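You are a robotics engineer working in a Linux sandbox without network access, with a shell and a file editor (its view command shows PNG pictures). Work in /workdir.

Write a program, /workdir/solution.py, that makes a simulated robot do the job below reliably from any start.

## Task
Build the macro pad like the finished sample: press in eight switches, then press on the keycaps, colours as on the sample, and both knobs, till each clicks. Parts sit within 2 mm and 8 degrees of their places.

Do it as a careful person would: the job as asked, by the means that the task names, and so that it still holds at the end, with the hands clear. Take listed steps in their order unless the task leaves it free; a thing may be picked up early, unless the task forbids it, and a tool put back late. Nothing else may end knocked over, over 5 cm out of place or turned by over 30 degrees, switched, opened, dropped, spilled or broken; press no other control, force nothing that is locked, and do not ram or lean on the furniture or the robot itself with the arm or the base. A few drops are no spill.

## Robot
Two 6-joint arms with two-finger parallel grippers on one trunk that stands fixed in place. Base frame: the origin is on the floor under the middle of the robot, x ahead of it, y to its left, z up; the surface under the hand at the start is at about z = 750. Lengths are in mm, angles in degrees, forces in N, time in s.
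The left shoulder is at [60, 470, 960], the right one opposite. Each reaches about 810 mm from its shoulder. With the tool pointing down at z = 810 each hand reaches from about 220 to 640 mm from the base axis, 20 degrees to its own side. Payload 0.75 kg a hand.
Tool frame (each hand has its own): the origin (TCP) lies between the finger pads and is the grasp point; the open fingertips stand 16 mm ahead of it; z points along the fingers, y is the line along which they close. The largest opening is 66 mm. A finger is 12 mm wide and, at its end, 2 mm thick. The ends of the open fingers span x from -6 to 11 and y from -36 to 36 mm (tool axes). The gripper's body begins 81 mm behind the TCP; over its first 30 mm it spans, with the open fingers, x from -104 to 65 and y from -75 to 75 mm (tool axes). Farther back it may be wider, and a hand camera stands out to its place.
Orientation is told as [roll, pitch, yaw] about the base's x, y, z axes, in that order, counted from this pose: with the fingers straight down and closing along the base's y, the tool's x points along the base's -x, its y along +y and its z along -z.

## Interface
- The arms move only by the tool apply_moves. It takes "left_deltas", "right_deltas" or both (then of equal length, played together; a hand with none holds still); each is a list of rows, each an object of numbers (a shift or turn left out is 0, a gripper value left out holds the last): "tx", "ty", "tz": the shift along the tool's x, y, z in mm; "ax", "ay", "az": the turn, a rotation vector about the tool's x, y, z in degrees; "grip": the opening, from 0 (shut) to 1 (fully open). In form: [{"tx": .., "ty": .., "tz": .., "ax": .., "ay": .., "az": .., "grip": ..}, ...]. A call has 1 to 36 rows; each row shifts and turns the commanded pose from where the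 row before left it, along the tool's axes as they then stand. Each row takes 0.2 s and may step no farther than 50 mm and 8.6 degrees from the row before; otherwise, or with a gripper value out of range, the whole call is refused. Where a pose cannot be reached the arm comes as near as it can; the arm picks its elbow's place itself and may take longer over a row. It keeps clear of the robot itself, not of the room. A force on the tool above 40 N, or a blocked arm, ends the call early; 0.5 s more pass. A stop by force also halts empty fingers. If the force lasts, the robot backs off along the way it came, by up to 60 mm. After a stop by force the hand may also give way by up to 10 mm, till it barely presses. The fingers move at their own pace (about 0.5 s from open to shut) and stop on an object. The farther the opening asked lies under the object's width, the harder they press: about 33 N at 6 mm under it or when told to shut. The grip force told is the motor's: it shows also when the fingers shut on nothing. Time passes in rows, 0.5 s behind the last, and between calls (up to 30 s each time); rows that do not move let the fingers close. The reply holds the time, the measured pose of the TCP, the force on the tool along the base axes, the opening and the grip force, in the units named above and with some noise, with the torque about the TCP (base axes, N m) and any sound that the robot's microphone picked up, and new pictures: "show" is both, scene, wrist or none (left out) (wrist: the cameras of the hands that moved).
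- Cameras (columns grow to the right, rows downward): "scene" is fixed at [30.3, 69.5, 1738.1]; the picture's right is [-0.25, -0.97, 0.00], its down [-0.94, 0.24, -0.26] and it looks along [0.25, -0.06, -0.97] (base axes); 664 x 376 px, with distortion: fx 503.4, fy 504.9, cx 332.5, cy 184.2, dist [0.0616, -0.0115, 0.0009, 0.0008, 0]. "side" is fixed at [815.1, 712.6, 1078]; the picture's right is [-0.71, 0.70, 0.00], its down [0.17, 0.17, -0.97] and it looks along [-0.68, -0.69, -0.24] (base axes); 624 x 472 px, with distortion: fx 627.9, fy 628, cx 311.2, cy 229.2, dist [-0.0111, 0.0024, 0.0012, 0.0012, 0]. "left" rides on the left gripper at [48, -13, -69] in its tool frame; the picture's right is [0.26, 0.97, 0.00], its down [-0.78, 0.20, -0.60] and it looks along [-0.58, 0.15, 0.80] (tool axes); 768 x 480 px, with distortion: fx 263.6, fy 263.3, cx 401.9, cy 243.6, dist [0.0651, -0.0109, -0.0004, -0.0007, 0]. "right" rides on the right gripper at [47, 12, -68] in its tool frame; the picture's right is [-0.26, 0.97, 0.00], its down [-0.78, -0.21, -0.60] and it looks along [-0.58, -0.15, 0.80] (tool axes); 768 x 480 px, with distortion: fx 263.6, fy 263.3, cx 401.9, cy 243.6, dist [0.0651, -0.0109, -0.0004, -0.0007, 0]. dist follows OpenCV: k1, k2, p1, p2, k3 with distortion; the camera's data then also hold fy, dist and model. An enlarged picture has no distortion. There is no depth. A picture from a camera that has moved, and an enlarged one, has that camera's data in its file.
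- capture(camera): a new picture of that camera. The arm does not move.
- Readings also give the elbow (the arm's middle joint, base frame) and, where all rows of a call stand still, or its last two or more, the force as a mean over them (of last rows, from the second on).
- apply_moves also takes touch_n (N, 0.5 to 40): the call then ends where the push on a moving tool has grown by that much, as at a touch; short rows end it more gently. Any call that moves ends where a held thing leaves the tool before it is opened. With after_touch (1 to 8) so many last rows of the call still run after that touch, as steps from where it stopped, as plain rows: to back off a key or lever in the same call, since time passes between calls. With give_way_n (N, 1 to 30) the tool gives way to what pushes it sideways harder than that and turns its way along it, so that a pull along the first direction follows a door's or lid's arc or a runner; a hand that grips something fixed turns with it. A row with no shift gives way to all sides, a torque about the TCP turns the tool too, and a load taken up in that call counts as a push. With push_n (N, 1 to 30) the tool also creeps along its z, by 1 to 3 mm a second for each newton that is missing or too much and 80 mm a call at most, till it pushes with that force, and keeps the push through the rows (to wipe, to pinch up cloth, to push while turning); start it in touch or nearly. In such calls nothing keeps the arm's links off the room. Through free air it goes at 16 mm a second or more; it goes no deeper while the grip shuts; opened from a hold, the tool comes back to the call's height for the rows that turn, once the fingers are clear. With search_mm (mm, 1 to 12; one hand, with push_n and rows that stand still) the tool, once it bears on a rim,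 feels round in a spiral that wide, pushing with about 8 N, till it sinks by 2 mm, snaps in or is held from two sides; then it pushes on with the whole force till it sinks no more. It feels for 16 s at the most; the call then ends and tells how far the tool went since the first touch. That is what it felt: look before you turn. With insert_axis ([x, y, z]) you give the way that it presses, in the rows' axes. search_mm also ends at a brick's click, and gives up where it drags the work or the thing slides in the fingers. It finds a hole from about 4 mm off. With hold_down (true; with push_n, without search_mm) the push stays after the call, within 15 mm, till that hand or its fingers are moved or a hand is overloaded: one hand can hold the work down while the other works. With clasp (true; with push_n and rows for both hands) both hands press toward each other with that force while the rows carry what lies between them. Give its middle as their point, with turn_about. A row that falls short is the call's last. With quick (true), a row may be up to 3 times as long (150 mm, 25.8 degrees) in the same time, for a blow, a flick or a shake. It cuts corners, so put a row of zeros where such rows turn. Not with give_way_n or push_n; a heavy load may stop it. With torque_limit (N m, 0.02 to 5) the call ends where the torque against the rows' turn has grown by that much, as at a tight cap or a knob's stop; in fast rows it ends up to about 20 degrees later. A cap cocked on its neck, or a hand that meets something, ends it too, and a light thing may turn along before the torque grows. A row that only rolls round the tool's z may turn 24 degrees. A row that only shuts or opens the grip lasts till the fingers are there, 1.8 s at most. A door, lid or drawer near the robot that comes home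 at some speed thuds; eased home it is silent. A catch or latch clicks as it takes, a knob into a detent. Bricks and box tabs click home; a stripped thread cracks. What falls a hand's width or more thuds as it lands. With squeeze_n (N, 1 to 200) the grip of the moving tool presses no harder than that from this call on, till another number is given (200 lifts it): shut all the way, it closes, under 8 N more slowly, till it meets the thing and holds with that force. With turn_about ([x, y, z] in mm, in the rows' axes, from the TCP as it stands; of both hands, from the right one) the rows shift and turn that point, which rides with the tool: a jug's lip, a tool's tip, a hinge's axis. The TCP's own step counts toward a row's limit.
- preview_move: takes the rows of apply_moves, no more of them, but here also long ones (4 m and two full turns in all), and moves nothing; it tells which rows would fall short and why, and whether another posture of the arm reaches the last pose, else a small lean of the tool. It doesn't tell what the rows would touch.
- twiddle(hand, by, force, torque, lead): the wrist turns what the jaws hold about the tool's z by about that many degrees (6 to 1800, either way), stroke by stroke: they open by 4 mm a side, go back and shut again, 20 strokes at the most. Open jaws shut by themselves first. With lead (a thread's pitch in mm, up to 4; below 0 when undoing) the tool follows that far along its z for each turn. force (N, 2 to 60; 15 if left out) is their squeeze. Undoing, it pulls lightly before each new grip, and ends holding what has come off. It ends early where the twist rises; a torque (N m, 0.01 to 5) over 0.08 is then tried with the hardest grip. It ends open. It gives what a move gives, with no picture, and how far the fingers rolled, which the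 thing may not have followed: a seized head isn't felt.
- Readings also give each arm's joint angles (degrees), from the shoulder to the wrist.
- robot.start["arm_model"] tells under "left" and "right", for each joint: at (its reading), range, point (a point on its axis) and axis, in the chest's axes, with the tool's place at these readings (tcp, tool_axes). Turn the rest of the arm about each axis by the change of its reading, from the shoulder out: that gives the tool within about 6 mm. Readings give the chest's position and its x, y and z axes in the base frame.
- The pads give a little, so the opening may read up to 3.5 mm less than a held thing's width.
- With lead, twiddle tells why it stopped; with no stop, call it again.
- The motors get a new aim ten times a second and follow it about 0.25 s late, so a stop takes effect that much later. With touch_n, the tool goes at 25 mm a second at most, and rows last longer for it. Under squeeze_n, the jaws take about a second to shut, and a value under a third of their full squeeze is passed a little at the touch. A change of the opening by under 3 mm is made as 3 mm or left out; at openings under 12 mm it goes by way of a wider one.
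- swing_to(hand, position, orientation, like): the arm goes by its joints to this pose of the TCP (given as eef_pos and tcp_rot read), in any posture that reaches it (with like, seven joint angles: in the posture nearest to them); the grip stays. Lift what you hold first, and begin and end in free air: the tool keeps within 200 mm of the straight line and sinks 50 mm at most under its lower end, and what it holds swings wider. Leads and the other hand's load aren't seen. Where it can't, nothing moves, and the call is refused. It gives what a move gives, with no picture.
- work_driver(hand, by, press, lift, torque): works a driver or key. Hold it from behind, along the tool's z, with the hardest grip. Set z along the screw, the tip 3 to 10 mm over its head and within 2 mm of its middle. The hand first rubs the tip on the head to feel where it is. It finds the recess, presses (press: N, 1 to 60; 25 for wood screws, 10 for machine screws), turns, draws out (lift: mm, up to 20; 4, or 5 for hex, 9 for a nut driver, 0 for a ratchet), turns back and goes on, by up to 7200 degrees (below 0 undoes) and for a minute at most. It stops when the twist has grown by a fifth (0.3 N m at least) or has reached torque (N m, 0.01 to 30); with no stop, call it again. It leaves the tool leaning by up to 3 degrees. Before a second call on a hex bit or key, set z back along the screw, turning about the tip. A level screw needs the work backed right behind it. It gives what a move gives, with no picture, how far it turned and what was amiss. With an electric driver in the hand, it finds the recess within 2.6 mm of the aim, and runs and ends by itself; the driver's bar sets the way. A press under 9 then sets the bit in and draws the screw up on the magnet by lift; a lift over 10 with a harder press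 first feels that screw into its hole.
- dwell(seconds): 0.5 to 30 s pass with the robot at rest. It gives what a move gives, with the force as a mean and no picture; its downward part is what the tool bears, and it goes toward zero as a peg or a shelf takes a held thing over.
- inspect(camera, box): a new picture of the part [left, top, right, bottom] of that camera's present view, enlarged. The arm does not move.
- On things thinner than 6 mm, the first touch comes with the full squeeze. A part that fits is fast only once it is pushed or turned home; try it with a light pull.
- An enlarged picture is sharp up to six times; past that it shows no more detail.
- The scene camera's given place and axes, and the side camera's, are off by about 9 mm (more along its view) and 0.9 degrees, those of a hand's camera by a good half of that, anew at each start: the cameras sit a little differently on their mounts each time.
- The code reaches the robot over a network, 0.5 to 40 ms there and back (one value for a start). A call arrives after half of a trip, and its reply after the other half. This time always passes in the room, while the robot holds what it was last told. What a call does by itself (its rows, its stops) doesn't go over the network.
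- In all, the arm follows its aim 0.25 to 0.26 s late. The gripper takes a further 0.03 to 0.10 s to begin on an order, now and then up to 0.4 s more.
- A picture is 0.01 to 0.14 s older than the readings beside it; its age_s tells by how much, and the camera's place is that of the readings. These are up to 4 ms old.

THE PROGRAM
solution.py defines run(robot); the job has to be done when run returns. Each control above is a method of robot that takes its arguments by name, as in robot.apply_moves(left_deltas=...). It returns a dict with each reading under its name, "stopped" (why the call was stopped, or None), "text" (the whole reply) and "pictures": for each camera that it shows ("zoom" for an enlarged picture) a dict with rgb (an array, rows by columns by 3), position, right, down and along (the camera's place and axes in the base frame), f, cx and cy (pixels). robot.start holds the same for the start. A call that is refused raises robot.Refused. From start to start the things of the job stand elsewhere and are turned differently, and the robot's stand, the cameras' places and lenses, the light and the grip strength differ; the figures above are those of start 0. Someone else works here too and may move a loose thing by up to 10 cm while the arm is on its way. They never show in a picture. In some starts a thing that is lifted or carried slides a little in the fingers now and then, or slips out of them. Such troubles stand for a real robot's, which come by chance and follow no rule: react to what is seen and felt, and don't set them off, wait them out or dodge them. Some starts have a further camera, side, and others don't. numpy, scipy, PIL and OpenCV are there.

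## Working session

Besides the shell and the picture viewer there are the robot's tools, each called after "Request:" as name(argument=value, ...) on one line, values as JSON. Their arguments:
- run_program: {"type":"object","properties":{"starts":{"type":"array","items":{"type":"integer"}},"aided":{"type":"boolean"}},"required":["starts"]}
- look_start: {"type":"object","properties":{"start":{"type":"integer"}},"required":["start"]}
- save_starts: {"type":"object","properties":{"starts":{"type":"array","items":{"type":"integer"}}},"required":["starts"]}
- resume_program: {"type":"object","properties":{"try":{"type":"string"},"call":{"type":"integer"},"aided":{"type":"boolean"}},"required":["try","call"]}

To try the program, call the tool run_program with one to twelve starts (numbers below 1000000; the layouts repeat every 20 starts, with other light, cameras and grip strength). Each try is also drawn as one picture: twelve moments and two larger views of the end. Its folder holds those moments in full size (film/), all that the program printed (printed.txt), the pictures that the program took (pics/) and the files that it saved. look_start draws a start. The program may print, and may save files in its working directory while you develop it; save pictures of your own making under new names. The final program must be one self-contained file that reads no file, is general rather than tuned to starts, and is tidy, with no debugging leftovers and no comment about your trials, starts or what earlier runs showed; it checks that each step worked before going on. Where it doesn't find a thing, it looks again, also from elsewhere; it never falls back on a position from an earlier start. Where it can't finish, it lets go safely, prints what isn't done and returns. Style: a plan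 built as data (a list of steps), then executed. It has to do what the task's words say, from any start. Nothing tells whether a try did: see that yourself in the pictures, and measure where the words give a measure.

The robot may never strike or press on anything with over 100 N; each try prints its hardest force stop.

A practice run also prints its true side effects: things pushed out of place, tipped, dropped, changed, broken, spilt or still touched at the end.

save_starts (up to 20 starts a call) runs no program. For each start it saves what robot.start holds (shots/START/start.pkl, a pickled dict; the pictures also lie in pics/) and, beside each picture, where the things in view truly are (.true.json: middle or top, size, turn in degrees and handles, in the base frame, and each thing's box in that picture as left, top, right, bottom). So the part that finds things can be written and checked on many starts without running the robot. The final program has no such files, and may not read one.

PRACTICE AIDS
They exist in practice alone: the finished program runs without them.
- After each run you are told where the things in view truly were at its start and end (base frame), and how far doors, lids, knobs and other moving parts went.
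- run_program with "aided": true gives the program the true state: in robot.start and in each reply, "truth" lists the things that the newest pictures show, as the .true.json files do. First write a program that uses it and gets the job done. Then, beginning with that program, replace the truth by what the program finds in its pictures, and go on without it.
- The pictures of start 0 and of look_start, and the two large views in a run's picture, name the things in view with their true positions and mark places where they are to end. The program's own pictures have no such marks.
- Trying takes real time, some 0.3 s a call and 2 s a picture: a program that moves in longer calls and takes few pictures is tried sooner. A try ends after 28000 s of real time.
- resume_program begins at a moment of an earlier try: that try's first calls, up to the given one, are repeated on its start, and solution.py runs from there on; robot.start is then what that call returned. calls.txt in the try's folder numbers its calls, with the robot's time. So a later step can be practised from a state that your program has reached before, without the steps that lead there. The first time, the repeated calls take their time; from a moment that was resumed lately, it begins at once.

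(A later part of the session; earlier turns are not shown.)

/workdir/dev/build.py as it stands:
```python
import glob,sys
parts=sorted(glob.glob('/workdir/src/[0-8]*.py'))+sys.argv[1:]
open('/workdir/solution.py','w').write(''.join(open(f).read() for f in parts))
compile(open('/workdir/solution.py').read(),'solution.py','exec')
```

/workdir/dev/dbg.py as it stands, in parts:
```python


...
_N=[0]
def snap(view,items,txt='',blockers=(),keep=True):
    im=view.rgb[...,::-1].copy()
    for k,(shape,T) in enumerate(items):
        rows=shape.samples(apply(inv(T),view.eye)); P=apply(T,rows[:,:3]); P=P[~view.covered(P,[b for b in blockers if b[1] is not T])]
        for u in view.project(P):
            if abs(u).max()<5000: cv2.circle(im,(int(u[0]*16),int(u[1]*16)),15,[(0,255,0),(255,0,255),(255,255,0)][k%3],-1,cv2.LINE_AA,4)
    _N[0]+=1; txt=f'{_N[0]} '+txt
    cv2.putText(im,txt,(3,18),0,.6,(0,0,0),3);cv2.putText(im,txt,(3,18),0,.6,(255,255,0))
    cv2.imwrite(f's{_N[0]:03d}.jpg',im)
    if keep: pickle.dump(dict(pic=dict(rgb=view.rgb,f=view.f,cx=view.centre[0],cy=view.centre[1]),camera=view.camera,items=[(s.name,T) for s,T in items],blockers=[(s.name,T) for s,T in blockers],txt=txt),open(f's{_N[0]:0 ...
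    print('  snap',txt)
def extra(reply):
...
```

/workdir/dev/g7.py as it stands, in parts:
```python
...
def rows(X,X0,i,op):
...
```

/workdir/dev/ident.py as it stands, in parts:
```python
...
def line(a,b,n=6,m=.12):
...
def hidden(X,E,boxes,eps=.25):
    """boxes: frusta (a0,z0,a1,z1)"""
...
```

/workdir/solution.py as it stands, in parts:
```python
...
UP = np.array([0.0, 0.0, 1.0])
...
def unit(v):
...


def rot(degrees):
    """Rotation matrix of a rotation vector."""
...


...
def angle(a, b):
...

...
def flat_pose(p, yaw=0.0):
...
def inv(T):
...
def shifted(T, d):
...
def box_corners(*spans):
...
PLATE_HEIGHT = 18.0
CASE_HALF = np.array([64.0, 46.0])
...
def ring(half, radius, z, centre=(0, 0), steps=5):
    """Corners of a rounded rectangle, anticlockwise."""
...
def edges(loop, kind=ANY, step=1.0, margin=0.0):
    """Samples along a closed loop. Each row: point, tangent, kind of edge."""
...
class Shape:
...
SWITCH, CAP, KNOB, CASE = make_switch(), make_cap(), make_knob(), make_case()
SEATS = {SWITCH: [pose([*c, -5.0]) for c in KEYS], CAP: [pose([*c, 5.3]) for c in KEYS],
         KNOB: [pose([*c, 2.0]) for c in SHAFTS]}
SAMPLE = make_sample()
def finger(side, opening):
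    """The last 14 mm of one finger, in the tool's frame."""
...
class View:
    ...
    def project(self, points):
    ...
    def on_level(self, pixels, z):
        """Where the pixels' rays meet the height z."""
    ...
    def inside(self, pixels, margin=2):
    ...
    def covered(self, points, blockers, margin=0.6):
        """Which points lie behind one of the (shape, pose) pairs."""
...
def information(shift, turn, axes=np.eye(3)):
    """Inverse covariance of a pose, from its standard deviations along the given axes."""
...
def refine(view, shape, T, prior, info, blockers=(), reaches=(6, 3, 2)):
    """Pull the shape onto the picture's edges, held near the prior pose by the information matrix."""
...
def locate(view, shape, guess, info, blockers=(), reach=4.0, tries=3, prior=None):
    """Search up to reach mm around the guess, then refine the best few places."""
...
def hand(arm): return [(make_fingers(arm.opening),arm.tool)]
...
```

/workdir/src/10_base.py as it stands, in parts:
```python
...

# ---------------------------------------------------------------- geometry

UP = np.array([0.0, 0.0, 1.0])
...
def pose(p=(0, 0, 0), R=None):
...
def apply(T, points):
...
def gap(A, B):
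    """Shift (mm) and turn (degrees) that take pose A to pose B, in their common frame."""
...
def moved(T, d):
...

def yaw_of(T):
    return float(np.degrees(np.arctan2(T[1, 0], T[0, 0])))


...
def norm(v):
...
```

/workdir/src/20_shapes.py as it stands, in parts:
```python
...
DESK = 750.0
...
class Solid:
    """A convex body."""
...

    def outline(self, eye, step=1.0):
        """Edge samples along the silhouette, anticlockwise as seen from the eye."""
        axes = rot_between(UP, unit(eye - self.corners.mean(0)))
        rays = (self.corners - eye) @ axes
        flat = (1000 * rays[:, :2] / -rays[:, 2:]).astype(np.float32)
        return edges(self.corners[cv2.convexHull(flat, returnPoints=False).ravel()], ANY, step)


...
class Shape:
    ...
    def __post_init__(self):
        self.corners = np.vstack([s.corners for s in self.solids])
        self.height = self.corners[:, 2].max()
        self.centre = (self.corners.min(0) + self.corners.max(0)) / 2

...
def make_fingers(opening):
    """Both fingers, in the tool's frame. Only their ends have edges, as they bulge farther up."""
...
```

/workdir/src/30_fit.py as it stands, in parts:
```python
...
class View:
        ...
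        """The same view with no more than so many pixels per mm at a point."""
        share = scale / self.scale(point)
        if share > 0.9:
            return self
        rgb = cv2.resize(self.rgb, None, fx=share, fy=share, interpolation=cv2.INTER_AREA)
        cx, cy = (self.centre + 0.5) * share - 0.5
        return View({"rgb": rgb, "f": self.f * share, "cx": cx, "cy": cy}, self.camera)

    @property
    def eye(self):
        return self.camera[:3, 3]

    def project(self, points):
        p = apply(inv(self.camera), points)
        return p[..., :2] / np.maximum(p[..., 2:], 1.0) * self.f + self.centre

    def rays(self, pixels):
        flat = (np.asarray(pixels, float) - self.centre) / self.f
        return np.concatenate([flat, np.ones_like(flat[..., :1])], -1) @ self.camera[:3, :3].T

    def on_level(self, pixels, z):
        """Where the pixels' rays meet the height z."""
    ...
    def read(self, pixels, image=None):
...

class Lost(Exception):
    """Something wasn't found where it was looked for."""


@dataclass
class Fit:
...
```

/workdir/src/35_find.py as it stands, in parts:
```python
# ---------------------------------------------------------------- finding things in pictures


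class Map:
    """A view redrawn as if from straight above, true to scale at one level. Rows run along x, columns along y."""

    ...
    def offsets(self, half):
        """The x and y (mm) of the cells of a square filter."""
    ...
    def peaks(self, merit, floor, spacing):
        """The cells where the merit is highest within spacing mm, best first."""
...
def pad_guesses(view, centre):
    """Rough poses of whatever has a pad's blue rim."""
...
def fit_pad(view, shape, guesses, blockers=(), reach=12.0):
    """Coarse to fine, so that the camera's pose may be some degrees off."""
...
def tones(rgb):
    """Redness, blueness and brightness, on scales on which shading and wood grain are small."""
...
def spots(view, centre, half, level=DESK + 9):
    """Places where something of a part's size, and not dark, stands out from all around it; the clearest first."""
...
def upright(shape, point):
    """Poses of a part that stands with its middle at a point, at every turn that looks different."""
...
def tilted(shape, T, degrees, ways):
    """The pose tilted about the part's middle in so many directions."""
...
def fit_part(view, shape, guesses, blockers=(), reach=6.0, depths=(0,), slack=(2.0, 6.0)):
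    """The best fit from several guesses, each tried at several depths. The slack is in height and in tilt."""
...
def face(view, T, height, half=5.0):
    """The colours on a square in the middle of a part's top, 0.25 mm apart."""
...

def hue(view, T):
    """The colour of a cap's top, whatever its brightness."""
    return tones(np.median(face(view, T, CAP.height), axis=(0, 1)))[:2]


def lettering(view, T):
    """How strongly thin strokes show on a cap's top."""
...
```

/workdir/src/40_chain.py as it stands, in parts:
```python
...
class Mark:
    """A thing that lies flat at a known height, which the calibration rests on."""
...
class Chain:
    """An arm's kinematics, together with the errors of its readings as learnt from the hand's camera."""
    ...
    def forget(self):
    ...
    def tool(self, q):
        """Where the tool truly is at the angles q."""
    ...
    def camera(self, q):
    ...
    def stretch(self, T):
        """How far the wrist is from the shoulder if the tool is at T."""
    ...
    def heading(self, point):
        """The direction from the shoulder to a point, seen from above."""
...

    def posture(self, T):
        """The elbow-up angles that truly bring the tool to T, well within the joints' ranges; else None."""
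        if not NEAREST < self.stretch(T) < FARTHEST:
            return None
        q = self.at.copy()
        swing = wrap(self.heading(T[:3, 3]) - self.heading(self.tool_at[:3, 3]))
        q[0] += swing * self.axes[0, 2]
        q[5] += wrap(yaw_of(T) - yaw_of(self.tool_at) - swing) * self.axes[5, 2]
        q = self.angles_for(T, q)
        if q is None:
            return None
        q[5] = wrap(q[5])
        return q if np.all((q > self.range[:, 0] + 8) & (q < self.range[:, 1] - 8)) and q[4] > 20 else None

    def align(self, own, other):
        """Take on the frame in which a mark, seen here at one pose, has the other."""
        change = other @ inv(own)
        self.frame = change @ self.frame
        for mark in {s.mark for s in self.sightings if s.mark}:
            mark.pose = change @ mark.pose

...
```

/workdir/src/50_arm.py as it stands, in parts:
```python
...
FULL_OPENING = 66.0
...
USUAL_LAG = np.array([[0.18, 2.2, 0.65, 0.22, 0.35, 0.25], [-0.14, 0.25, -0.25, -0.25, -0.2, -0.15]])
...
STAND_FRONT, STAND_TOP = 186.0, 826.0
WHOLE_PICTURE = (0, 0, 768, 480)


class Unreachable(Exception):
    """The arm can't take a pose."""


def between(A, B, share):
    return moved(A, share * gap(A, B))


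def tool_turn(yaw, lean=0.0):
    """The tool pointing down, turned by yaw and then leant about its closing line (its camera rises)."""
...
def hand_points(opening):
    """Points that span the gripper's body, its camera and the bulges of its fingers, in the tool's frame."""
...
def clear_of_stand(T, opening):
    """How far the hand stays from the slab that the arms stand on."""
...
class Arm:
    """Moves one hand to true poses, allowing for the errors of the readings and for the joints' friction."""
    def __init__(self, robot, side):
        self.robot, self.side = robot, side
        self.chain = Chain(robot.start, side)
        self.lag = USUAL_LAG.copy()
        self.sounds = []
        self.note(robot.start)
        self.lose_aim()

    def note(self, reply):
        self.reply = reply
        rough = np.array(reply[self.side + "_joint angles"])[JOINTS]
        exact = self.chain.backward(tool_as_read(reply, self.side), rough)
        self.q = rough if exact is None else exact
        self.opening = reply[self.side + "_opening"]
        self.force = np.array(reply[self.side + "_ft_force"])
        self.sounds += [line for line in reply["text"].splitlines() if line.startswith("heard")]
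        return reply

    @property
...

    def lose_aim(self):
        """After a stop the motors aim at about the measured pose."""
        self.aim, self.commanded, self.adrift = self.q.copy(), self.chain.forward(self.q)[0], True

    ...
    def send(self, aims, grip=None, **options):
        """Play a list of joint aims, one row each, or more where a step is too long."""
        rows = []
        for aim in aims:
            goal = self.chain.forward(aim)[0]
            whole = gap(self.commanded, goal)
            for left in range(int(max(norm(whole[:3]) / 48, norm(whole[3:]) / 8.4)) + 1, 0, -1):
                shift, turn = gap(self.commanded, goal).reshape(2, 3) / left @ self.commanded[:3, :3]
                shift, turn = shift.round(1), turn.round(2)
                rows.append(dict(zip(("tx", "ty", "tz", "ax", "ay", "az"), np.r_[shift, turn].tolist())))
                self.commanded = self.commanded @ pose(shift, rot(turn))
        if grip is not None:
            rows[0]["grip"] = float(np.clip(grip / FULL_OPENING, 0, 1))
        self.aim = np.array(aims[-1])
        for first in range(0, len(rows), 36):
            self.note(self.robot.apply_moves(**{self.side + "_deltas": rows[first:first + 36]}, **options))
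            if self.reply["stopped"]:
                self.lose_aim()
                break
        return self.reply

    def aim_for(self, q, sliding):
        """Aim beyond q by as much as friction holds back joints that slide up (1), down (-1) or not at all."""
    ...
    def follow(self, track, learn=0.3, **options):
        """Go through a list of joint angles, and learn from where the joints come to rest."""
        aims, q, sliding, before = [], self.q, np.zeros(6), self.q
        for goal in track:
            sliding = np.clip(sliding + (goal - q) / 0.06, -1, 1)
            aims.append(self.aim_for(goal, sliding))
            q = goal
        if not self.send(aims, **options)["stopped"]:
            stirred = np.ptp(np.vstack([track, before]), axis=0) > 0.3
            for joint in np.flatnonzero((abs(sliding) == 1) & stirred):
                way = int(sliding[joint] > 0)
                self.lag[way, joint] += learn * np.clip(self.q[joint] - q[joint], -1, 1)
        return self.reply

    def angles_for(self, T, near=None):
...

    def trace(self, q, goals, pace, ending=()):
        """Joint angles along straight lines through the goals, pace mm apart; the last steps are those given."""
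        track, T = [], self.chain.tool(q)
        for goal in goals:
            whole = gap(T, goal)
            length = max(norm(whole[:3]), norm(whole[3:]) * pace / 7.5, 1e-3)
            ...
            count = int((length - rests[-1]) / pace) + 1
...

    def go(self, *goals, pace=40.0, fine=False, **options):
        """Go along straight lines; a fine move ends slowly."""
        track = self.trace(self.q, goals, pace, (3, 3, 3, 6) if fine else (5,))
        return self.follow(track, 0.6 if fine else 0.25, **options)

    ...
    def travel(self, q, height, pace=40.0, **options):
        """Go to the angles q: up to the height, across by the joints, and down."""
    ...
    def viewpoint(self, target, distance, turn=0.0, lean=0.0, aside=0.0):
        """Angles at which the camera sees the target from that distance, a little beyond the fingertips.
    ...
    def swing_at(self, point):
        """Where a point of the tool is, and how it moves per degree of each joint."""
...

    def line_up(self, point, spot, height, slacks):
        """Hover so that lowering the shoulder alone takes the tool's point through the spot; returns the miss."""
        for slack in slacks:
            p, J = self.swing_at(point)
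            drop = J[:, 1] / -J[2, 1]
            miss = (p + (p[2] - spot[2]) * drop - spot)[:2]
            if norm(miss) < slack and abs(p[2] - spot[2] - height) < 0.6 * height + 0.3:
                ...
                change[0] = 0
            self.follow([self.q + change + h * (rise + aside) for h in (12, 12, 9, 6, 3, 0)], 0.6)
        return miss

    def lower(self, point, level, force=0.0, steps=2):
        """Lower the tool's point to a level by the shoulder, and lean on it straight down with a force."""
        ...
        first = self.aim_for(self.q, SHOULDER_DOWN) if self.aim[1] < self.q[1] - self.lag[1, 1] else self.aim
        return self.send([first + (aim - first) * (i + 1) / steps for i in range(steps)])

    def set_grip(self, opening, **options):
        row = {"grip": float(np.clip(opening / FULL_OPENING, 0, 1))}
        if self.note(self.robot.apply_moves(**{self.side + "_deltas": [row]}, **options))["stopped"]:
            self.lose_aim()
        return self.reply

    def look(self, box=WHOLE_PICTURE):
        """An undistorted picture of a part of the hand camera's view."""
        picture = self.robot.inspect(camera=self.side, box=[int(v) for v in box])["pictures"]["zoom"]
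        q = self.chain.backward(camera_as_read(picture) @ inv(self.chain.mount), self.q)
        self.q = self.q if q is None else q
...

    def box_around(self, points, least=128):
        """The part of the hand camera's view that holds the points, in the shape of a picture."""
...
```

View /workdir/dev/o.png

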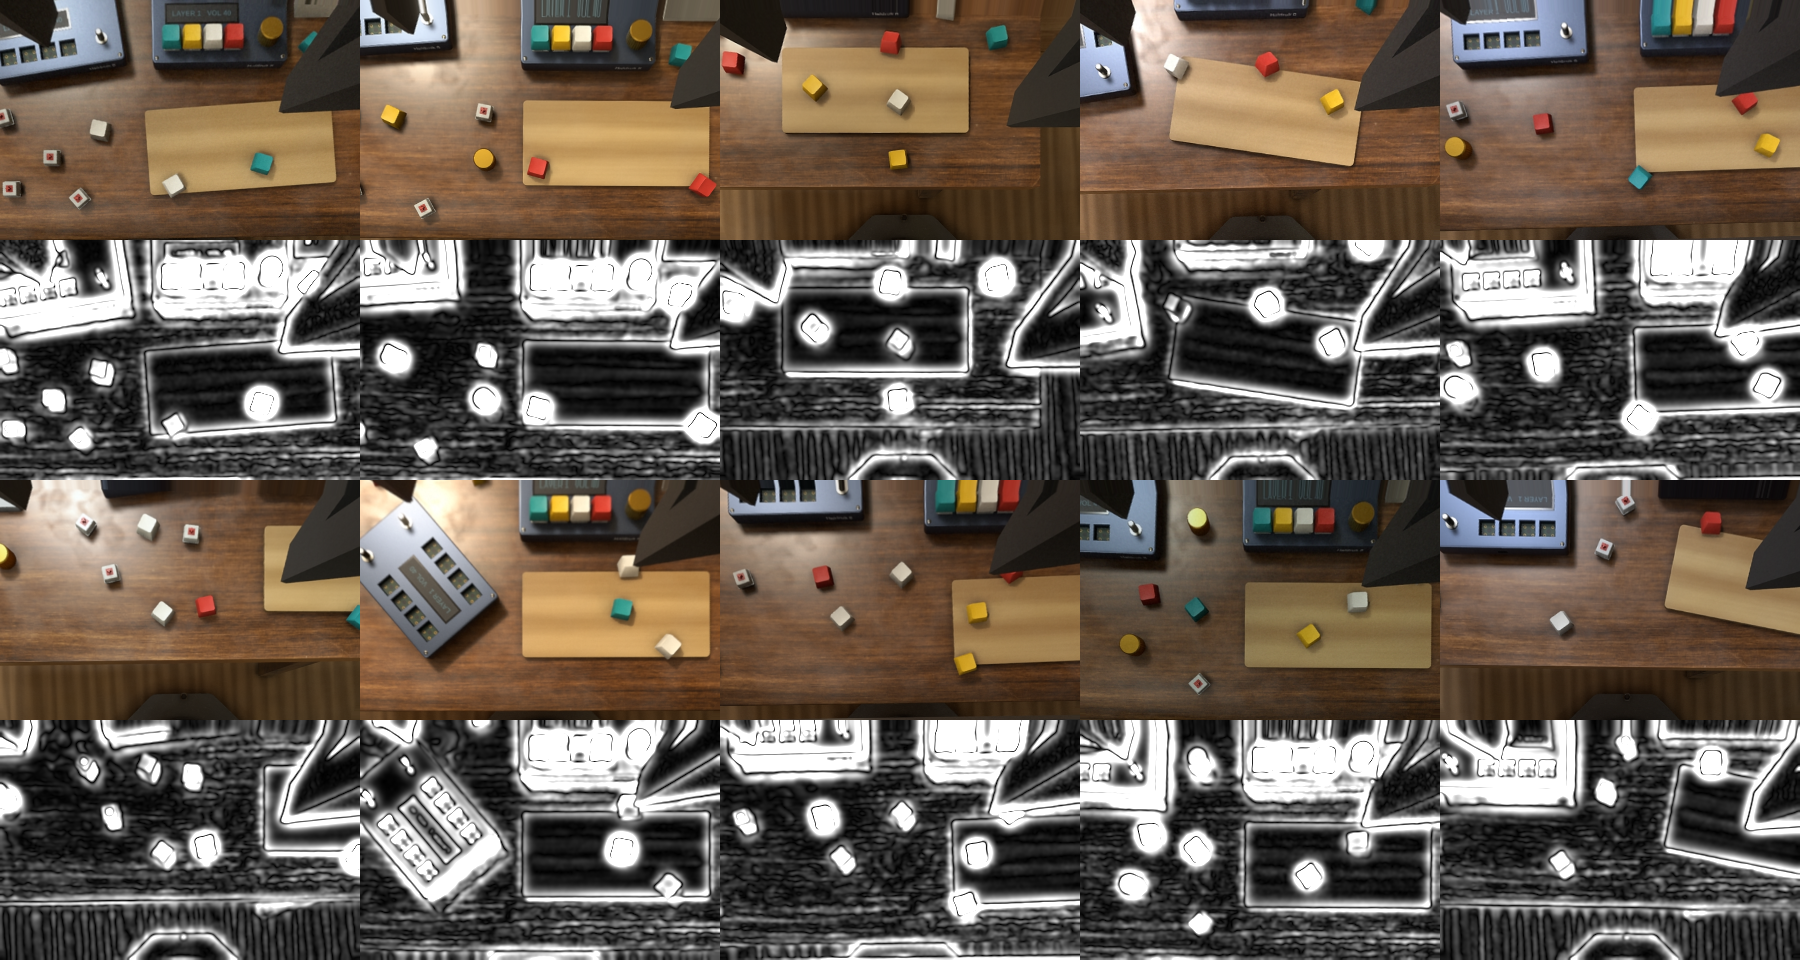

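```bash
cd /workdir; python3 - <<'E'
import re
def sub(f,a,b):
    s=open(f).read(); assert s.count(a)==1,(f,a,s.count(a)); open(f,'w').write(s.replace(a,b))
sub('src/10_base.py','''# ---------------------------------------------------------------- geometry
''','''
class Trouble(Exception):
    """Something didn't go as planned."""


class Lost(Trouble):
    """A thing wasn't found where it was looked for."""


class Unreachable(Trouble):
    """The arm can't take a pose."""


# ---------------------------------------------------------------- geometry
''')
sub('src/30_fit.py','''class Lost(Exception):
    """Something wasn't found where it was looked for."""


''','')
sub('src/50_arm.py','''class Unreachable(Exception):
    """The arm can't take a pose."""


def between(A, B, share):
    return moved(A, share * gap(A, B))


''','')
sub('src/10_base.py','''def yaw_of(T):''','''def between(A, B, share):
    return moved(A, share * gap(A, B))


def yaw_of(T):''')
sub('src/20_shapes.py','''        self.height = self.corners[:, 2].max()
''','''        self.hull = Solid(self.corners)
        self.height = self.corners[:, 2].max()
''')
sub('src/20_shapes.py','''    def outline(self, eye, step=1.0):''','''    def distance(self, points):
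        """About how far the points lie outside."""
        return (points @ self.planes[:, :3].T + self.planes[:, 3]).max(-1)

    def outline(self, eye, step=1.0):''')
sub('src/50_arm.py','''            self.note(self.robot.apply_moves(**{self.side + "_deltas": rows[first:first + 36]}, **options))
            if self.reply["stopped"]:
                self.lose_aim()
                break
        return self.reply
''','''            self.play(rows[first:first + 36], **options)

    def play(self, rows, **options):
        self.note(self.robot.apply_moves(**{self.side + "_deltas": rows}, **options))
        if self.reply["stopped"]:
            self.lose_aim()
            raise Trouble(f"the {self.side} hand was stopped: {self.reply['stopped']}")
''')
sub('src/50_arm.py','''        if not self.send(aims, **options)["stopped"]:
            stirred = np.ptp(np.vstack([track, before]), axis=0) > 0.3
            for joint in np.flatnonzero((abs(sliding) == 1) & stirred):
                way = int(sliding[joint] > 0)
                self.lag[way, joint] += learn * np.clip(self.q[joint] - q[joint], -1, 1)
        return self.reply
''','''        self.send(aims, **options)
        stirred = np.ptp(np.vstack([track, before]), axis=0) > 0.3
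        for joint in np.flatnonzero((abs(sliding) == 1) & stirred):
            way = int(sliding[joint] > 0)
            self.lag[way, joint] += learn * np.clip(self.q[joint] - q[joint], -1, 1)
''')
sub('src/50_arm.py','''        row = {"grip": float(np.clip(opening / FULL_OPENING, 0, 1))}
        if self.note(self.robot.apply_moves(**{self.side + "_deltas": [row]}, **options))["stopped"]:
            self.lose_aim()
        return self.reply
''','''        self.play([{"grip": float(np.clip(opening / FULL_OPENING, 0, 1))}], **options)
''')
s=open('src/50_arm.py').read()
s=s.replace('return self.follow(track','self.follow(track').replace('return self.send([first','self.send([first')
s=s.replace('''        self.sounds += [line for line in reply["text"].splitlines() if line.startswith("heard")]
        return reply
''','''        self.listen(reply)

    def listen(self, reply):
        self.clicks += any(line.startswith("heard") and "snap" in line for line in reply["text"].splitlines())
''').replace("self.sounds = []","self.clicks = 0")
s=s.replace('''        picture = self.robot.inspect(camera=self.side, box=[int(v) for v in box])["pictures"]["zoom"]
''','''        reply = self.robot.inspect(camera=self.side, box=[int(v) for v in box])
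        self.listen(reply)
        picture = reply["pictures"]["zoom"]
''')
s=s.replace('''    def lose_aim(self):''','''    @property
    def fingers(self):
        """As something that hides what is behind it."""
        return [(make_fingers(self.opening), self.tool)]

    def lose_aim(self):''')
s+='''
    def look_at(self, shape, T, grow):
        return self.look(self.box_around(apply(T, shape.centre + grow * (shape.corners - shape.centre))))

    def park(self):
        rest = pose([300, self.chain.shoulder[1], DESK + 250], tool_turn(0))
        if norm(gap(self.tool, rest)[:3]) > 60:
            self.travel(self.chain.posture(rest), HIGH, grip=FULL_OPENING)
'''
s=s.replace('''WHOLE_PICTURE = (0, 0, 768, 480)
''','''WHOLE_PICTURE = (0, 0, 768, 480)
HIGH, LOW = DESK + 125, DESK + 80  # the tool's height for travel with empty fingers, and with a part
''')
open('src/50_arm.py','w').write(s)
E
grep -rh "heard" runs/01[1-5]*/log.txt | sed 's/.*heard/heard/' | cut -c1-80 | sort | uniq -c | sort -rn | head; grep -h "left the tool" runs/*/log.txt | head -3 | cut -c1-400; grep -h "TUGGED" -B11 runs/01[345]*/log.txt | cut -c1-200 | head -50
```

```text
     17 heard: snap']
     15 heard: snap
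go lift t=27.0 z=834.6 err [-0.54  0.79 -0.41  0.21  0.19 -0.07] lag [ 0.13  2.67  0.89 -0.16 -0.1   0.27] F [-2.6  0.7 -1. ] op 0.0 stopped in row 3 (left hand): the held thing left the tool; the commanded pose is now the measured one stopped in row 3 (left hand): the held thing left the tool; the commanded pose is now the measured one
F 16 235.3 at [ -8.11  -2.11 -15.6 ] [-2.4  4.2 -0.6] 3.8 stopped in row 2 (left hand): the held thing left the tool; the commanded pose is now the measured one stopped in row 2 (left hand): the held thing left the tool; the commanded pose is now the measured one
[-0.17 -0.76  1.92] 17.1
go pull t=131.1 z=791.7 err [ 0.11 -0.09 -1.5   0.   -0.    0.  ] lag [-0.02  2.68  0.66  0.07 -0.5  -0.13] F [ 0.1 -0.8 -6.3] op 17.1 None 
[-0.06 -0.67  2.42] 17.1
go pull t=131.8 z=792.0 err [-0.2  -0.09 -1.71 -0.02  0.1  -0.  ] lag [-0.03  2.7   0.68  0.17 -0.47 -0.2 ] F [ 0.8 -0.9 -5.2] op 17.1 None 
[-0.01 -0.91  2.71] 17.1
go pull t=132.5 z=793.3 err [ 0.51 -0.4  -0.71 -0.07 -0.12  0.01] lag [-0.02  2.59  0.65  0.04 -0.53 -0.1 ] F [ 3.7 -3.5 -5.5] op 17.1 None 
[ 0.51 -0.45  3.99] 17.1
go pull t=133.3 z=794.6 err [-0.29  0.21 -0.71  0.   -0.    0.01] lag [-0.02  2.51  0.81  0.06 -0.46 -0.11] F [ 0.5 -0.1 -5.8] op 17.1 None 
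[ 0.25 -0.7   5.28] 17.1
cap 0.6421232572658508 [377.61 163.02 777.46] [  0.01   2.17 -78.83] moved [-0.13  0.37  4.16  1.29  1.53  0.61]
  snap 38 cap 0.64
   TUGGED [-0.38 -0.06  4.16] [-1.27  1.55  0.61] []
--
[-0.85 -1.79  2.62] 19.2
go pull t=203.9 z=788.8 err [-0.08  0.1  -1.68  0.1   0.01  0.01] lag [-0.    2.86  0.63 -0.14 -0.36  0.02] F [-1.6  3.5 -6.3] op 19.2 None 
[-0.99 -1.85  2.94] 19.2
go pull t=204.6 z=789.0 err [ 0.2 -0.1 -1.8  0.  -0.   0. ] lag [-0.03  2.88  0.62 -0.08 -0.44 -0.04] F [ 4.6 -5.5 -7.2] op 19.2 None 
[-0.86 -1.67  3.14] 19.2
go pull t=205.4 z=789.1 err [ 0.   0.  -1.9  0.  -0.   0. ] lag [-0.02  2.84  0.7  -0.08 -0.5  -0.04] F [ 4.6 -5.1 -6.3] op 19.2 None 
[-0.86 -1.67  3.24] 19.2
go pull t=206.1 z=789.3 err [-0.02 -0.   -1.82 -0.1  -0.01 -0.01] lag [-0.04  2.77  0.82 -0.02 -0.63 -0.09] F [ 4.8 -5.  -6.6] op 19.2 None 
[-0.84 -1.69  3.42] 19.2
knob 0.6661832313568363 [396.14  75.53 772.07] [ -0.62  -0.33 -83.81] moved [-1.05  0.7   2.07 -0.63  0.13 -4.34]
  snap 57 knob 0.67
   TUGGED [-0.88 -0.9   2.07] [-0.25 -0.6  -4.34] ['heard: snap']
--
[-0.69 -2.28  2.8 ] 5.9
go pull t=258.4 z=788.6 err [-0.02 -0.   -2.12 -0.1  -0.01 -0.01] lag [ 0.02  2.51  0.72  0.03 -0.62  0.  ] F [  9.5 -11.3  -3.9] op 5.9 None 
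[-0.67 -2.3   2.68] 5.9
go pull t=259.1 z=788.6 err [ 0.  0. -2.  0.  0.  0.] lag [ 0.04  2.57  0.58 -0.03 -0.46  0.06] F [ 9.8 -9.2 -4.8] op 5.9 None 
[-0.67 -2.3   2.68] 5.9
go pull t=259.8 z=788.7 err [ 0.   0.  -1.9  0.  -0.   0. ] lag [ 0.04  2.56  0.58 -0.03 -0.45  0.06] F [  9.8 -10.8  -4.8] op 5.9 None 
[-0.67 -2.3   2.78] 5.9
go pull t=260.6 z=788.7 err [-0.   0.1 -2.  -0.   0.  -0. ] lag [ 0.03  2.55  0.62 -0.03 -0.47  0.05] F [  9.  -10.1  -5.9] op 5.9 None 
[-0.77 -2.28  2.78] 5.9
knob 0.3270075214873184 [442.42  79.07 770.57] [  0.29  -0.6  -80.96] moved [-1.66 -4.58  0.57 -0.14 -0.59 -1.34]
  snap 68 knob 0.33
   TUGGED [ 4.2  -2.46  0.57] [ 0.56 -0.25 -1.34] []
--
[-0.57 -1.44  2.68] 16.8
go pull t=192.4 z=792.1 err [-0.19  0.22 -1.89  0.08  0.12  0.  ] lag [-0.07  2.77  0.61 -0.04 -0.34 -0.08] F [ 3.3 -3.2 -8.6] op 16.8 None 
[-0.84 -1.62  2.8 ] 16.8
go pull t=193.1 z=792.4 err [ 0.   0.  -1.7  0.  -0.   0. ] lag [-0.06  2.72  0.66 -0.08 -0.48 -0.04] F [ 3.5 -2.3 -7.3] op 16.8 None 
[-0.84 -1.61  3.1 ] 16.8
go pull t=193.8 z=792.6 err [-0.09 -0.1  -1.8   0.   -0.    0.  ] lag [-0.04  2.73  0.67 -0.08 -0.5  -0.03] F [ 3.7 -4.1 -8.8] op 16.8 None 
[-0.76 -1.72  3.3 ] 16.8
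go pull t=194.5 z=792.7 err [ 0.09  0.2  -1.9   0.    0.    0.  ] lag [-0.09  2.73  0.69 -0.08 -0.52 -0.07] F [ 4.  -3.7 -7.7] op 16.8 None 
[-0.95 -1.59  3.4 ] 16.8
cap 0.7057933560913138 [380.36 143.64 774.5 ] [ -0.06   2.42 -79.27] moved [-1.27  0.12  1.2   1.38  1.75  0.27]
  snap 48 cap 0.71
```

```bash
cd /workdir; python3 - <<'E'
def sub(f,a,b):
    s=open(f).read(); assert s.count(a)==1,(f,a,s.count(a)); open(f,'w').write(s.replace(a,b))
sub('src/35_find.py','''def hue(view, T):
    """The colour of a cap's top, whatever its brightness."""
    return tones(np.median(face(view, T, CAP.height), axis=(0, 1)))[:2]
''','''def hue(view, T):
    """The colour of a cap's top, whatever its brightness: near zero for white, else of length one."""
    tone = tones(np.median(face(view, T, CAP.height), axis=(0, 1)))[:2]
    return tone / max(norm(tone), 0.45)
''')
open('src/35_find.py','a').write('''

def margin(shape, fit):
    """By how much a fit is better than those that other things get."""
    return fit.score - SURE[shape] - max(0.0, 0.75 - fit.visible)


def identify(view, point, floor, blockers, reach=7.0):
    """The shape and the fit of the part that best explains what is seen at a point, standing or leaning."""
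    def guesses(shape, lift):
        return upright(shape, view.on_level(view.project(point), floor + lift + shape.centre[2]))

    fits = {shape: fit_part(view, shape, guesses(shape, 2), blockers, reach, (-3, 3) if shape is KNOB else (0,))
            for shape in SURE}
    if max(margin(*item) for item in fits.items()) < 0.06:
        for shape in [shape for shape in fits if fits[shape].score > 0.25]:
            leaning = [T for guess in guesses(shape, 4) for T in tilted(shape, guess, 22, 6)]
            other = fit_part(view, shape, leaning, blockers, reach, slack=(2, 12))
            fits[shape] = max(fits[shape], other, key=lambda fit: fit.score)
    return max(fits.items(), key=lambda item: margin(*item))


def roughness(top, radius):
    """For each cell of a map, how much the most striking feature within the radius stands out."""
    image = cv2.GaussianBlur(tones(top.rgb), (0, 0), 1.5 * top.scale)
    detail = np.linalg.norm(image - cv2.GaussianBlur(image, (0, 0), 6 * top.scale), axis=-1)
    dark = image[..., 2] < np.median(image[top.valid, 2]) - 0.25
    detail[dark | ~top.valid] = 1
    return cv2.dilate(detail, (np.linalg.norm(top.offsets(radius), axis=-1) <= radius).astype(np.uint8))
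''')
sub('src/35_find.py','''# ---------------------------------------------------------------- finding things in pictures

''','''# ---------------------------------------------------------------- finding things in pictures

SURE = {SWITCH: 0.5, CAP: 0.63, KNOB: 0.63}  # the score from which on a fit tells what the thing is

''')
sub('src/50_arm.py','''    def trace(self, q, goals''','''    def posture(self, T):
        q = self.chain.posture(T)
        if q is None:
            raise Unreachable(f"the {self.side} hand has no good posture at {T[:3, 3].round()}")
        return q

    def trace(self, q, goals''')
sub('src/50_arm.py','self.travel(self.chain.posture(rest)','self.travel(self.posture(rest)')
sub('src/40_chain.py','''    def align(self, own, other):
        """Take on the frame in which a mark, seen here at one pose, has the other."""
        change = other @ inv(own)
''','''    def reframe(self, change):
        """Tell all places in a frame that is shifted and turned a little."""
''')
E
cat > src/60_grasp.py <<'E'


# ---------------------------------------------------------------- choosing grasps

@dataclass(frozen=True)
class Handling:
    width: float  # between the jaws
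    level: float  # of the fingertips above the part's underside
    rim: float  # how far above its seat the part may meet the hole, the stem or the shaft
    entered: float  # how far above its seat it is at most once it has found its way in
    pushes: tuple  # the forces to press it with while it is held
    shrink: float  # by which share pictures show it too near


HANDLING = {SWITCH: Handling(15.6, 3.5, 5.0, 3.3, (3, 6), 0.01),
            CAP: Handling(18.0, 2.5, 5.0, 3.3, (3, 6, 9, 12, 16, 20), 0.005),
            KNOB: Handling(20.0, 4.0, 10.0, 7.0, (3, 6, 11, 16, 20, 25), 0.005)}
LEANS = (0, -8, 8, -15, 15, -22, 22, -29, 29)
PAD_MIDDLE = 2.9  # the fingertips' middle along the tool's x
WIDE, NARROW = 14.0, 6.0  # how much wider than a part the fingers open to take it, and to let it go
SQUEEZE = 30.0


@dataclass(frozen=True)
class Seat:
    shape: Shape
    index: int

    def __str__(self):
        return f"{self.shape.name} {self.index + 1}"

    def pose(self, pad):
        return pad @ SEATS[self.shape][self.index]

    def turns(self, pad):
        """The part's poses in the seat at which the fingers are clear of its neighbours."""
        return [self.pose(pad) @ flat_pose(0, yaw) for yaw in range(0, 360, 30 if self.shape is KNOB else 180)]


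@dataclass
class Route:
    """A way to move a part with one hand, from and to poses in whose frame the jaws close along y."""
    strain: float
    arm: Arm
    lean: float
    start: np.ndarray
    end: np.ndarray


def fingertip(lean):
    """The point that stands for the fingertips: the more the tool leans, the nearer to their lower corner."""
    return np.array([PAD_MIDDLE - 3.5 * np.clip(lean / 20, -1, 1), 0, 16.0])


def hold(shape, lean):
    """The tool's pose in the frame of a part that it holds."""
    tip = fingertip(lean)
    rise = (5 - abs(tip[0] - PAD_MIDDLE)) * abs(np.sin(np.radians(lean)))
    return pose([0, 0, HANDLING[shape].level + rise], tool_turn(0, lean)) @ pose(-tip)


def squared(shape, T, yaw):
    """The pose in which jaws leave a part if they close level on the two sides that lie nearest to a yaw."""
    across = rot([0, 0, yaw])[:, 1]
    if shape is not KNOB:
        across = unit(max([*T[:3, :2].T, *-T[:3, :2].T], key=lambda side: side @ across) * [1, 1, 0])
    up = unit(T[:3, 2] - across * (across @ T[:3, 2]))
    return pose(apply(T, shape.centre), np.c_[np.cross(across, up), across, up]) @ pose(-shape.centre)


def all_sides(shape, T):
    return [squared(shape, T, yaw_of(T) + yaw) for yaw in range(0, 360, 30 if shape is KNOB else 90)]


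def finger_points(opening):
    return np.vstack([tip[:4] + share * (tip[4:] - tip[:4]) for tip in (finger(-1, opening), finger(1, opening))
                      for share in (0, 0.15, 0.3, 0.5, 0.75)])


def strain(arm, T, opening, obstacles):
    """How awkward a pose of the tool is; infinite if the arm can't take it."""
    q = arm.chain.posture(T)
    if q is None:
        return np.inf
    body = apply(T, hand_points(opening))
    points = np.vstack([apply(T, finger_points(opening)), body])
    room = min([shape.hull.distance(apply(inv(P), points)).min() for shape, P in obstacles
                if norm(P[:2, 3] - T[:2, 3]) < (200 if shape.corners.max() > 40 else 60)], default=np.inf)
    worries = [angle(T[:3, 2], -UP) / 12, (arm.chain.stretch(T) - 545) / 22, (abs(q[5]) - 125) / 20, (4 - room) / 1.2,
               (15 - clear_of_stand(T, opening)) / 7, (DESK + 55 - body[:-8, 2].min()) / 15]
    return float(np.sum(np.maximum(worries, 0) ** 2))


def ways(arms, shape, poses, spare, obstacles):
    """For each arm and lean, the least strain of holding a part at one of the poses, and that pose."""
    opening = HANDLING[shape].width + spare
    return {(arm, lean): min(((strain(arm, P @ hold(shape, lean), opening, obstacles), P) for P in poses),
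                             key=lambda way: way[0]) for arm in arms for lean in LEANS}


def best_route(starts, ends, care=1.0):
    """The easiest way with one grasp; the strain at the end counts care times."""
    return min((Route(starts[key][0] + care * ends[key][0], *key, starts[key][1], ends[key][1]) for key in starts),
               key=lambda route: route.strain)


def easiest(options):
    return min(way[0] for way in options.values())
E
cat > src/70_bench.py <<'E'


# ---------------------------------------------------------------- knowing what lies where

# Views that teach an arm its errors: of the far pad (0) or the near one (1), from a distance, with turn and leans.
CALIBRATION_VIEWS = [(0, 240, 0, 0, 0), (1, 200, -50, 0, 8), (1, 210, -10, 12, -8), (1, 185, 35, -10, 0),
                     (1, 190, 90, 0, 8)]
SURVEY = [(x, y) for row, y in enumerate((-270, 0, 270, 540)) for x in (625, 455, 285)[::(-1) ** row]]
SURVEY_ROUNDS = [((0, 0), 330, 15), ((-45, -130), 300, -20), ((85, 70), 300, 50)]  # shift, distance, turn
SAME_COLOUR = 0.5


@dataclass(eq=False)
class Part:
    shape: Shape
    pose: np.ndarray
    colour: np.ndarray
    margin: float
    handovers: int = 0
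    setbacks: int = 0

    @property
    def centre(self):
        return apply(self.pose, self.shape.centre)


def laid_flat(T):
    return flat_pose([*T[:2, 3], DESK + PLATE_HEIGHT], yaw_of(T))


def beyond_pad(pad, point):
    """How far a point lies outside a pad's outline, seen from above."""
    return (abs(apply(inv(pad), point)[..., :2]) - CASE_HALF).max(-1)


class Bench:
    """What is known about the things on the desk, and the ways to look for them."""

    def __init__(self, robot):
        self.arms = [Arm(robot, "left"), Arm(robot, "right")]
        self.pads = {}  # the poses of the case and of the sample
        self.colours = []  # of the sample's caps
        self.loose = []  # the parts that lie about
        self.filled = {}  # the part in each seat
        self.leads = []  # places where a part has got lost
        self.doubts = []  # places where something like a part was seen
        self.ground = []  # places where things have stood, and so the desk is

    @property
    def mounted(self):
        return [(seat.shape, seat.pose(self.pads[CASE])) for seat in self.filled]

    def obstacles(self, but=None):
        return [*self.pads.items(), *self.mounted] + [(p.shape, p.pose) for p in self.loose if p is not but]

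    def floor(self, point):
        """The height that something at this place stands on."""
        return DESK + PLATE_HEIGHT * any(beyond_pad(pad, point) < 0 for pad in self.pads.values())

    def use(self, arm):
        """Get the other arm out of the way."""
        for other in self.arms:
            if other is not arm:
                other.park()
        return arm

    def nearest_arm(self, point):
        """The arm that looks at a place best; the one at work if there is little to choose between them."""
        return self.use(min(self.arms, key=lambda arm: norm(point - arm.chain.shoulder) + 50 * arm.parked))

    def overlook(self, arm, point, distance, turn=15, **options):
        """Bring the camera over a place, with the picture's long side across the desk but for a turn."""
        yaw = -arm.chain.heading(point) - turn * arm.outward
        arm.travel(arm.viewpoint(point, distance, yaw, -8), HIGH, **options)

    # ------------------------------------------------ the two pads

    def spot_pads(self, arm, centre, shapes, blockers):
        """Yields the view, the shape and the fit of each pad that is seen from above a place."""
        self.overlook(arm, centre, 330, -20)
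        for guess in pad_guesses(arm.look(), centre):
            view = arm.look_at(CASE, guess, 1.5)
            try:
                fits = {shape: fit_pad(view, shape, [guess, guess @ flat_pose(0, 180)], blockers()) for shape in shapes}
            except Lost:
                continue
            shape = max(fits, key=lambda key: fits[key].score)
            if fits[shape].score > 0.45:
                yield view, shape, fits[shape]

    def find_pads(self, arm):
        marks = {}
        for x, y in ((420, 60), (420, -150), (420, 260), (300, 0), (560, 0)):
            centre = np.array([x, y * arm.outward, DESK])
            for view, shape, fit in self.spot_pads(arm, centre, (CASE, SAMPLE), lambda: arm.fingers):
                if shape not in marks and all(beyond_pad(m.pose, fit.pose[:3, 3]) > 0 for m in marks.values()):
                    marks[shape] = Mark(laid_flat(fit.pose))
                    arm.chain.learn(arm.q, view, shape, fit, marks[shape])
                if len(marks) == 2:
                    return marks
        raise Lost("the case and the sample weren't both found")

    def calibrate_arm(self, arm):
        """Learn the errors of an arm's readings from the pads and from its own fingers; returns the pads' marks."""
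        self.use(arm).chain.forget()
        marks = self.find_pads(arm)
        order = sorted(marks, key=lambda shape: -norm(marks[shape].pose[:3, 3] - arm.chain.shoulder))
        for which, distance, turn, lean, aside in CALIBRATION_VIEWS:
            shape, mark = order[which], marks[order[which]]
            try:
                q = arm.viewpoint(mark.pose[:3, 3], distance, turn * arm.outward, lean, aside)
            except Unreachable:
                continue
            arm.travel(q, HIGH, grip=20)
            view = arm.look_at(shape, mark.pose, 1.25)
            fit = fit_pad(view, shape, [mark.pose], arm.fingers)
            if fit.score > 0.4:
                arm.chain.learn(arm.q, view, shape, fit, mark)
        (fingers, tool), = arm.fingers
        view, info = arm.look(FINGERS_BOX), information(6, 0.4)
        fit = locate(view, fingers, tool, info, reach=9, tries=4)
        fit = refine(view, fingers, fit.pose, fit.pose, info)
        arm.chain.learn(arm.q, view, fingers, fit, None)
        if fit.score < 0.45 or len(arm.chain.sightings) < 7 or arm.chain.misfit > 8:
            raise Trouble(f"the {arm.side} hand's pictures don't agree with each other")
        return marks

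    def calibrate(self):
        """Both arms in turn; then both take on the frame that lies halfway between their own."""
        left, right = (self.calibrate_arm(arm) for arm in self.arms)
        middle = between(left[SAMPLE].pose, right[SAMPLE].pose, 0.5)
        for arm, marks in zip(self.arms, (left, right)):
            arm.chain.reframe(middle @ inv(marks[SAMPLE].pose))
        if norm(gap(left[CASE].pose, right[CASE].pose)[:3]) > 5:
            raise Trouble("the two hands see the pads at different places")
        self.pads = {CASE: left[CASE].pose, SAMPLE: middle}
        self.ground = [point for pad in self.pads.values() for point in apply(pad, ring(CASE_HALF, 0, 0, steps=1))]

    def find_pad_again(self, arm, shape, held=lambda: []):
        """Look for a pad that isn't where it was."""
        other = self.pads[SAMPLE if shape is CASE else CASE]
        for shift in ((0, 0), (-90, 90), (90, 90), (0, -110)):
            centre = self.pads[shape][:3, 3] + [*shift, 0]
            model = furnished(self.filled) if shape is CASE else SAMPLE
            for _, _, fit in self.spot_pads(arm, centre, [model], lambda: arm.fingers + held()):
                if beyond_pad(other, fit.pose[:3, 3]) > 0:
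                    self.pads[shape] = laid_flat(fit.pose)
                    return
        raise Lost(f"the {shape.name} wasn't found again")

    def see_case(self, arm, held=lambda: []):
        """Measure the case from where the hand is. If it has been moved, find it and return False."""
        view = arm.look_at(CASE, self.pads[CASE], 1.2)
        blockers = arm.fingers + held() + self.mounted
        for reach in (4, 12):
            fit = locate(view, CASE, self.pads[CASE], information([4, 4, 1.5], [0.7, 0.7, 3]), blockers, reach, 4)
            fit = refine(view, CASE, fit.pose, fit.pose, information(10, 5), blockers)
            if fit.score > 0.42:
                arm.chain.learn(arm.q, view, CASE, fit, Mark(laid_flat(fit.pose)))
                self.pads[CASE] = arm.chain.camera(arm.q) @ inv(view.camera) @ fit.pose
                return True
        self.find_pad_again(arm, CASE, held)
        return False

    def cap_colours(self, view, pad, blockers):
        """The hue of each cap of a finished pad; not a number where its top is hidden."""
        tops = [pad @ seat for seat in SEATS[CAP]]
        corners = [apply(top, ring(5.0, 0, CAP.height, steps=1)) for top in tops]
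        return np.array([[np.nan] * 2 if view.covered(points, blockers, 2).any() or not view.inside(view.project(points)).all()
                         else hue(view, top) for top, points in zip(tops, corners)])

    def read_sample(self):
        arm, seen = self.nearest_arm(self.pads[SAMPLE][:3, 3]), []
        for turn, lean in ((40, 0), (0, 10), (-40, -8), (70, 8), (-70, 0), (20, -16), (0, 0)):
            arm.travel(arm.viewpoint(self.pads[SAMPLE][:3, 3], 200, turn * arm.outward, lean), HIGH, grip=FULL_OPENING)
            view = arm.look_at(SAMPLE, self.pads[SAMPLE], 1.25)
            fit = fit_pad(view, SAMPLE, [self.pads[SAMPLE]], arm.fingers)
            if fit.score < 0.42:
                self.find_pad_again(arm, SAMPLE)
                continue
            seen.append(self.cap_colours(view, fit.pose, arm.fingers))
            if np.isfinite(seen).sum(0).min() >= 3:
                self.colours = np.nanmedian(seen, axis=0)
                return
        raise Lost("the sample's caps weren't all seen")

    # ------------------------------------------------ the loose parts

    def suits(self, part, seat):
        return part.shape is seat.shape and (seat.shape is not CAP or norm(part.colour - self.colours[seat.index]) < SAME_COLOUR)

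    def lacking(self, seats):
        """The seats that no loose part is known for."""
        spare, without = list(self.loose), []
        for seat in seats:
            part = next((part for part in spare if self.suits(part, seat)), None)
            if part:
                spare.remove(part)
            else:
                without.append(seat)
        return without

    def examine(self, arm, point):
        """Take a closer look at a spot, and add what is there to the loose parts if it is one."""
        view = arm.look(arm.box_around(point + box_corners((-25, 25), (-25, 25), (0,))))
        try:
            shape, fit = identify(view, point, self.floor(point), arm.fingers)
        except Lost:
            return
        part = Part(shape, fit.pose, hue(view, fit.pose), margin(shape, fit))
        if shape is CAP and lettering(view, fit.pose) > 0.045 or any(norm(part.centre - p.centre) < 11 for p in self.loose):
            return
        if part.margin > 0:
            self.loose.append(part)
            self.ground.append(part.centre)
        elif part.margin > -0.2 and all(norm(part.centre - place) > 12 for _, place in self.doubts):
            self.doubts.append((part.margin, part.centre))

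    def scan(self, centre, distance, turn):
        """Look at the desk around a place and examine everything new."""
        centre = np.r_[centre[:2], DESK + 10]
        arm = self.nearest_arm(centre)
        try:
            self.overlook(arm, centre, distance, turn, grip=FULL_OPENING)
        except Unreachable:
            return
        half = np.array([0.38, 0.56]) * distance
        view = arm.look(arm.box_around(centre + 0.85 * box_corners(*zip(-half, half), (0,))))
        fresh = [point for point, merit in spots(view, centre, half) if merit > 0.12
                 and all(beyond_pad(pad, point) > 3 for pad in self.pads.values())
                 and all(norm((point - part.centre)[:2]) > 13 for part in self.loose)]
        for point in fresh[:10]:
            self.examine(arm, point)

    def places_to_search(self):
        while self.leads:
            lead = self.leads.pop()
            yield from ((lead, 200, 15), (lead, 300, -25), (lead + [60, 0, 0], 300, 50), (lead - [60, 0, 0], 300, 15))
        for shift, distance, turn in SURVEY_ROUNDS:
            yield from ((np.add(place, shift), distance, turn) for place in SURVEY)
            doubts, self.doubts = sorted(self.doubts, key=lambda doubt: -doubt[0]), []
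            yield from ((place, 180, -turn) for _, place in doubts[:6])

    def search(self, seats):
        """Look until there is a part for each of the seats, or there is no place left to look."""
        for place in self.places_to_search():
            if not self.lacking(seats):
                break
            self.scan(*place)

    def see(self, arm, shape, guesses, blockers=(), reach=3.0, depths=(0,)):
        """Measure a part close to the hand; returns the view and the fit."""
        view = arm.look_at(shape, guesses[0], 2.2)
        fit = fit_part(view, shape, guesses, arm.fingers + list(blockers), reach, depths)
        fit.pose = shifted(fit.pose, HANDLING[shape].shrink * (apply(fit.pose, shape.centre) - view.eye))
        return view, fit

    def lose(self, part, place):
        """Forget where a part is, and note where to look for it."""
        if part in self.loose:
            self.loose.remove(part)
        self.leads.append(np.array(place))

    def free_spots(self, arm, near):
        """Bare places on the desk around a point, the best first."""
        centre = np.r_[near[:2], DESK]
        self.overlook(arm, centre, 300)
        view = arm.look(arm.box_around(centre + box_corners((-110, 110), (-150, 150), (0,))))
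        top = Map(view, centre, (130, 160), 1.0)
        outline = ConvexHull(np.array(self.ground)[:, :2]).equations
        outside = (top.points[..., :2] @ outline[:, :2].T + outline[:, 2]).max(-1)
        room = np.min([beyond_pad(pad, top.points) - 12 for pad in self.pads.values()]
                      + [np.linalg.norm((top.points - part.centre)[..., :2], axis=-1) - 8 for part in self.loose], axis=0)
        far = np.max([np.linalg.norm((top.points - a.chain.shoulder)[..., :2], axis=-1) for a in self.arms], axis=0)
        worry = (roughness(top, 17) / 0.045) ** 4 + (np.maximum(outside + 5, 0) / 5) ** 2 \
            + (np.maximum(40 - room, 0) / 12) ** 2 + (np.maximum(far - 530, 0) / 40) ** 2 \
            + (np.maximum(STAND_FRONT + 80 - top.points[..., 0], 0) / 25) ** 2
        return [(worry[cell], top.points[cell]) for cell in top.peaks((1 / (1 + worry)).astype(np.float32), 0.02, 14)[:5]]


def furnished(seats):
    """The case with the parts in these seats, which hide some of its edges."""
    return Shape("case", CASE.solids + [Solid(apply(seat.pose(pose()), seat.shape.corners * 1.05)) for seat in seats],
                 CASE.creases)
E
cat > src/80_job.py <<'E'


# ---------------------------------------------------------------- doing the job

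ALL_SEATS = [Seat(shape, index) for shape in (SWITCH, CAP, KNOB) for index in range(len(SEATS[shape]))]
HANDOVER = 7.0  # the strain that it is worth to spare a part the way by the other hand
TOO_AWKWARD = 60.0


@dataclass
class Load:
    """A part in a hand."""
    arm: Arm
    part: Part
    pose: np.ndarray  # in the tool's frame
    origin: np.ndarray  # where it was taken from

    def blockers(self):
        return [(self.part.shape, self.arm.tool @ self.pose)]

    @property
    def foot(self):
        """The middle of the part's underside, in the tool's frame."""
        return self.pose[:3, 3]


class Job:
    def __init__(self, robot):
        self.bench = Bench(robot)
        self.load = None
        self.clicked = set()

    # ------------------------------------------------ the steps of the plan

    def calibrate(self):
        self.bench.calibrate()

    def read_sample(self):
        self.bench.read_sample()

    def find_parts(self):
        self.bench.search(ALL_SEATS)

    def mount(self, seat):
        """Bring a part to the seat and press it till it clicks."""
        if seat not in self.bench.filled:
            self.pick(*self.fetch(seat))
            self.insert(seat)
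        if seat not in self.clicked:
            self.press(seat)

    def withdraw(self):
        for arm in self.bench.arms:
            arm.park()

    def recover(self):
        """After trouble: lift the hands clear, and put down what is held."""
        for arm in self.bench.arms:
            if arm.tool[2, 3] < LOW - 10:
                arm.go(shifted(arm.tool, 25 * UP))
        if self.load and not self.holds():
            self.bench.lose(self.load.part, self.load.arm.tool[:3, 3])
            self.load = None
        if self.load:
            self.put_down(self.load.origin)

    # ------------------------------------------------ getting a part into the hand

    def fetch(self, seat):
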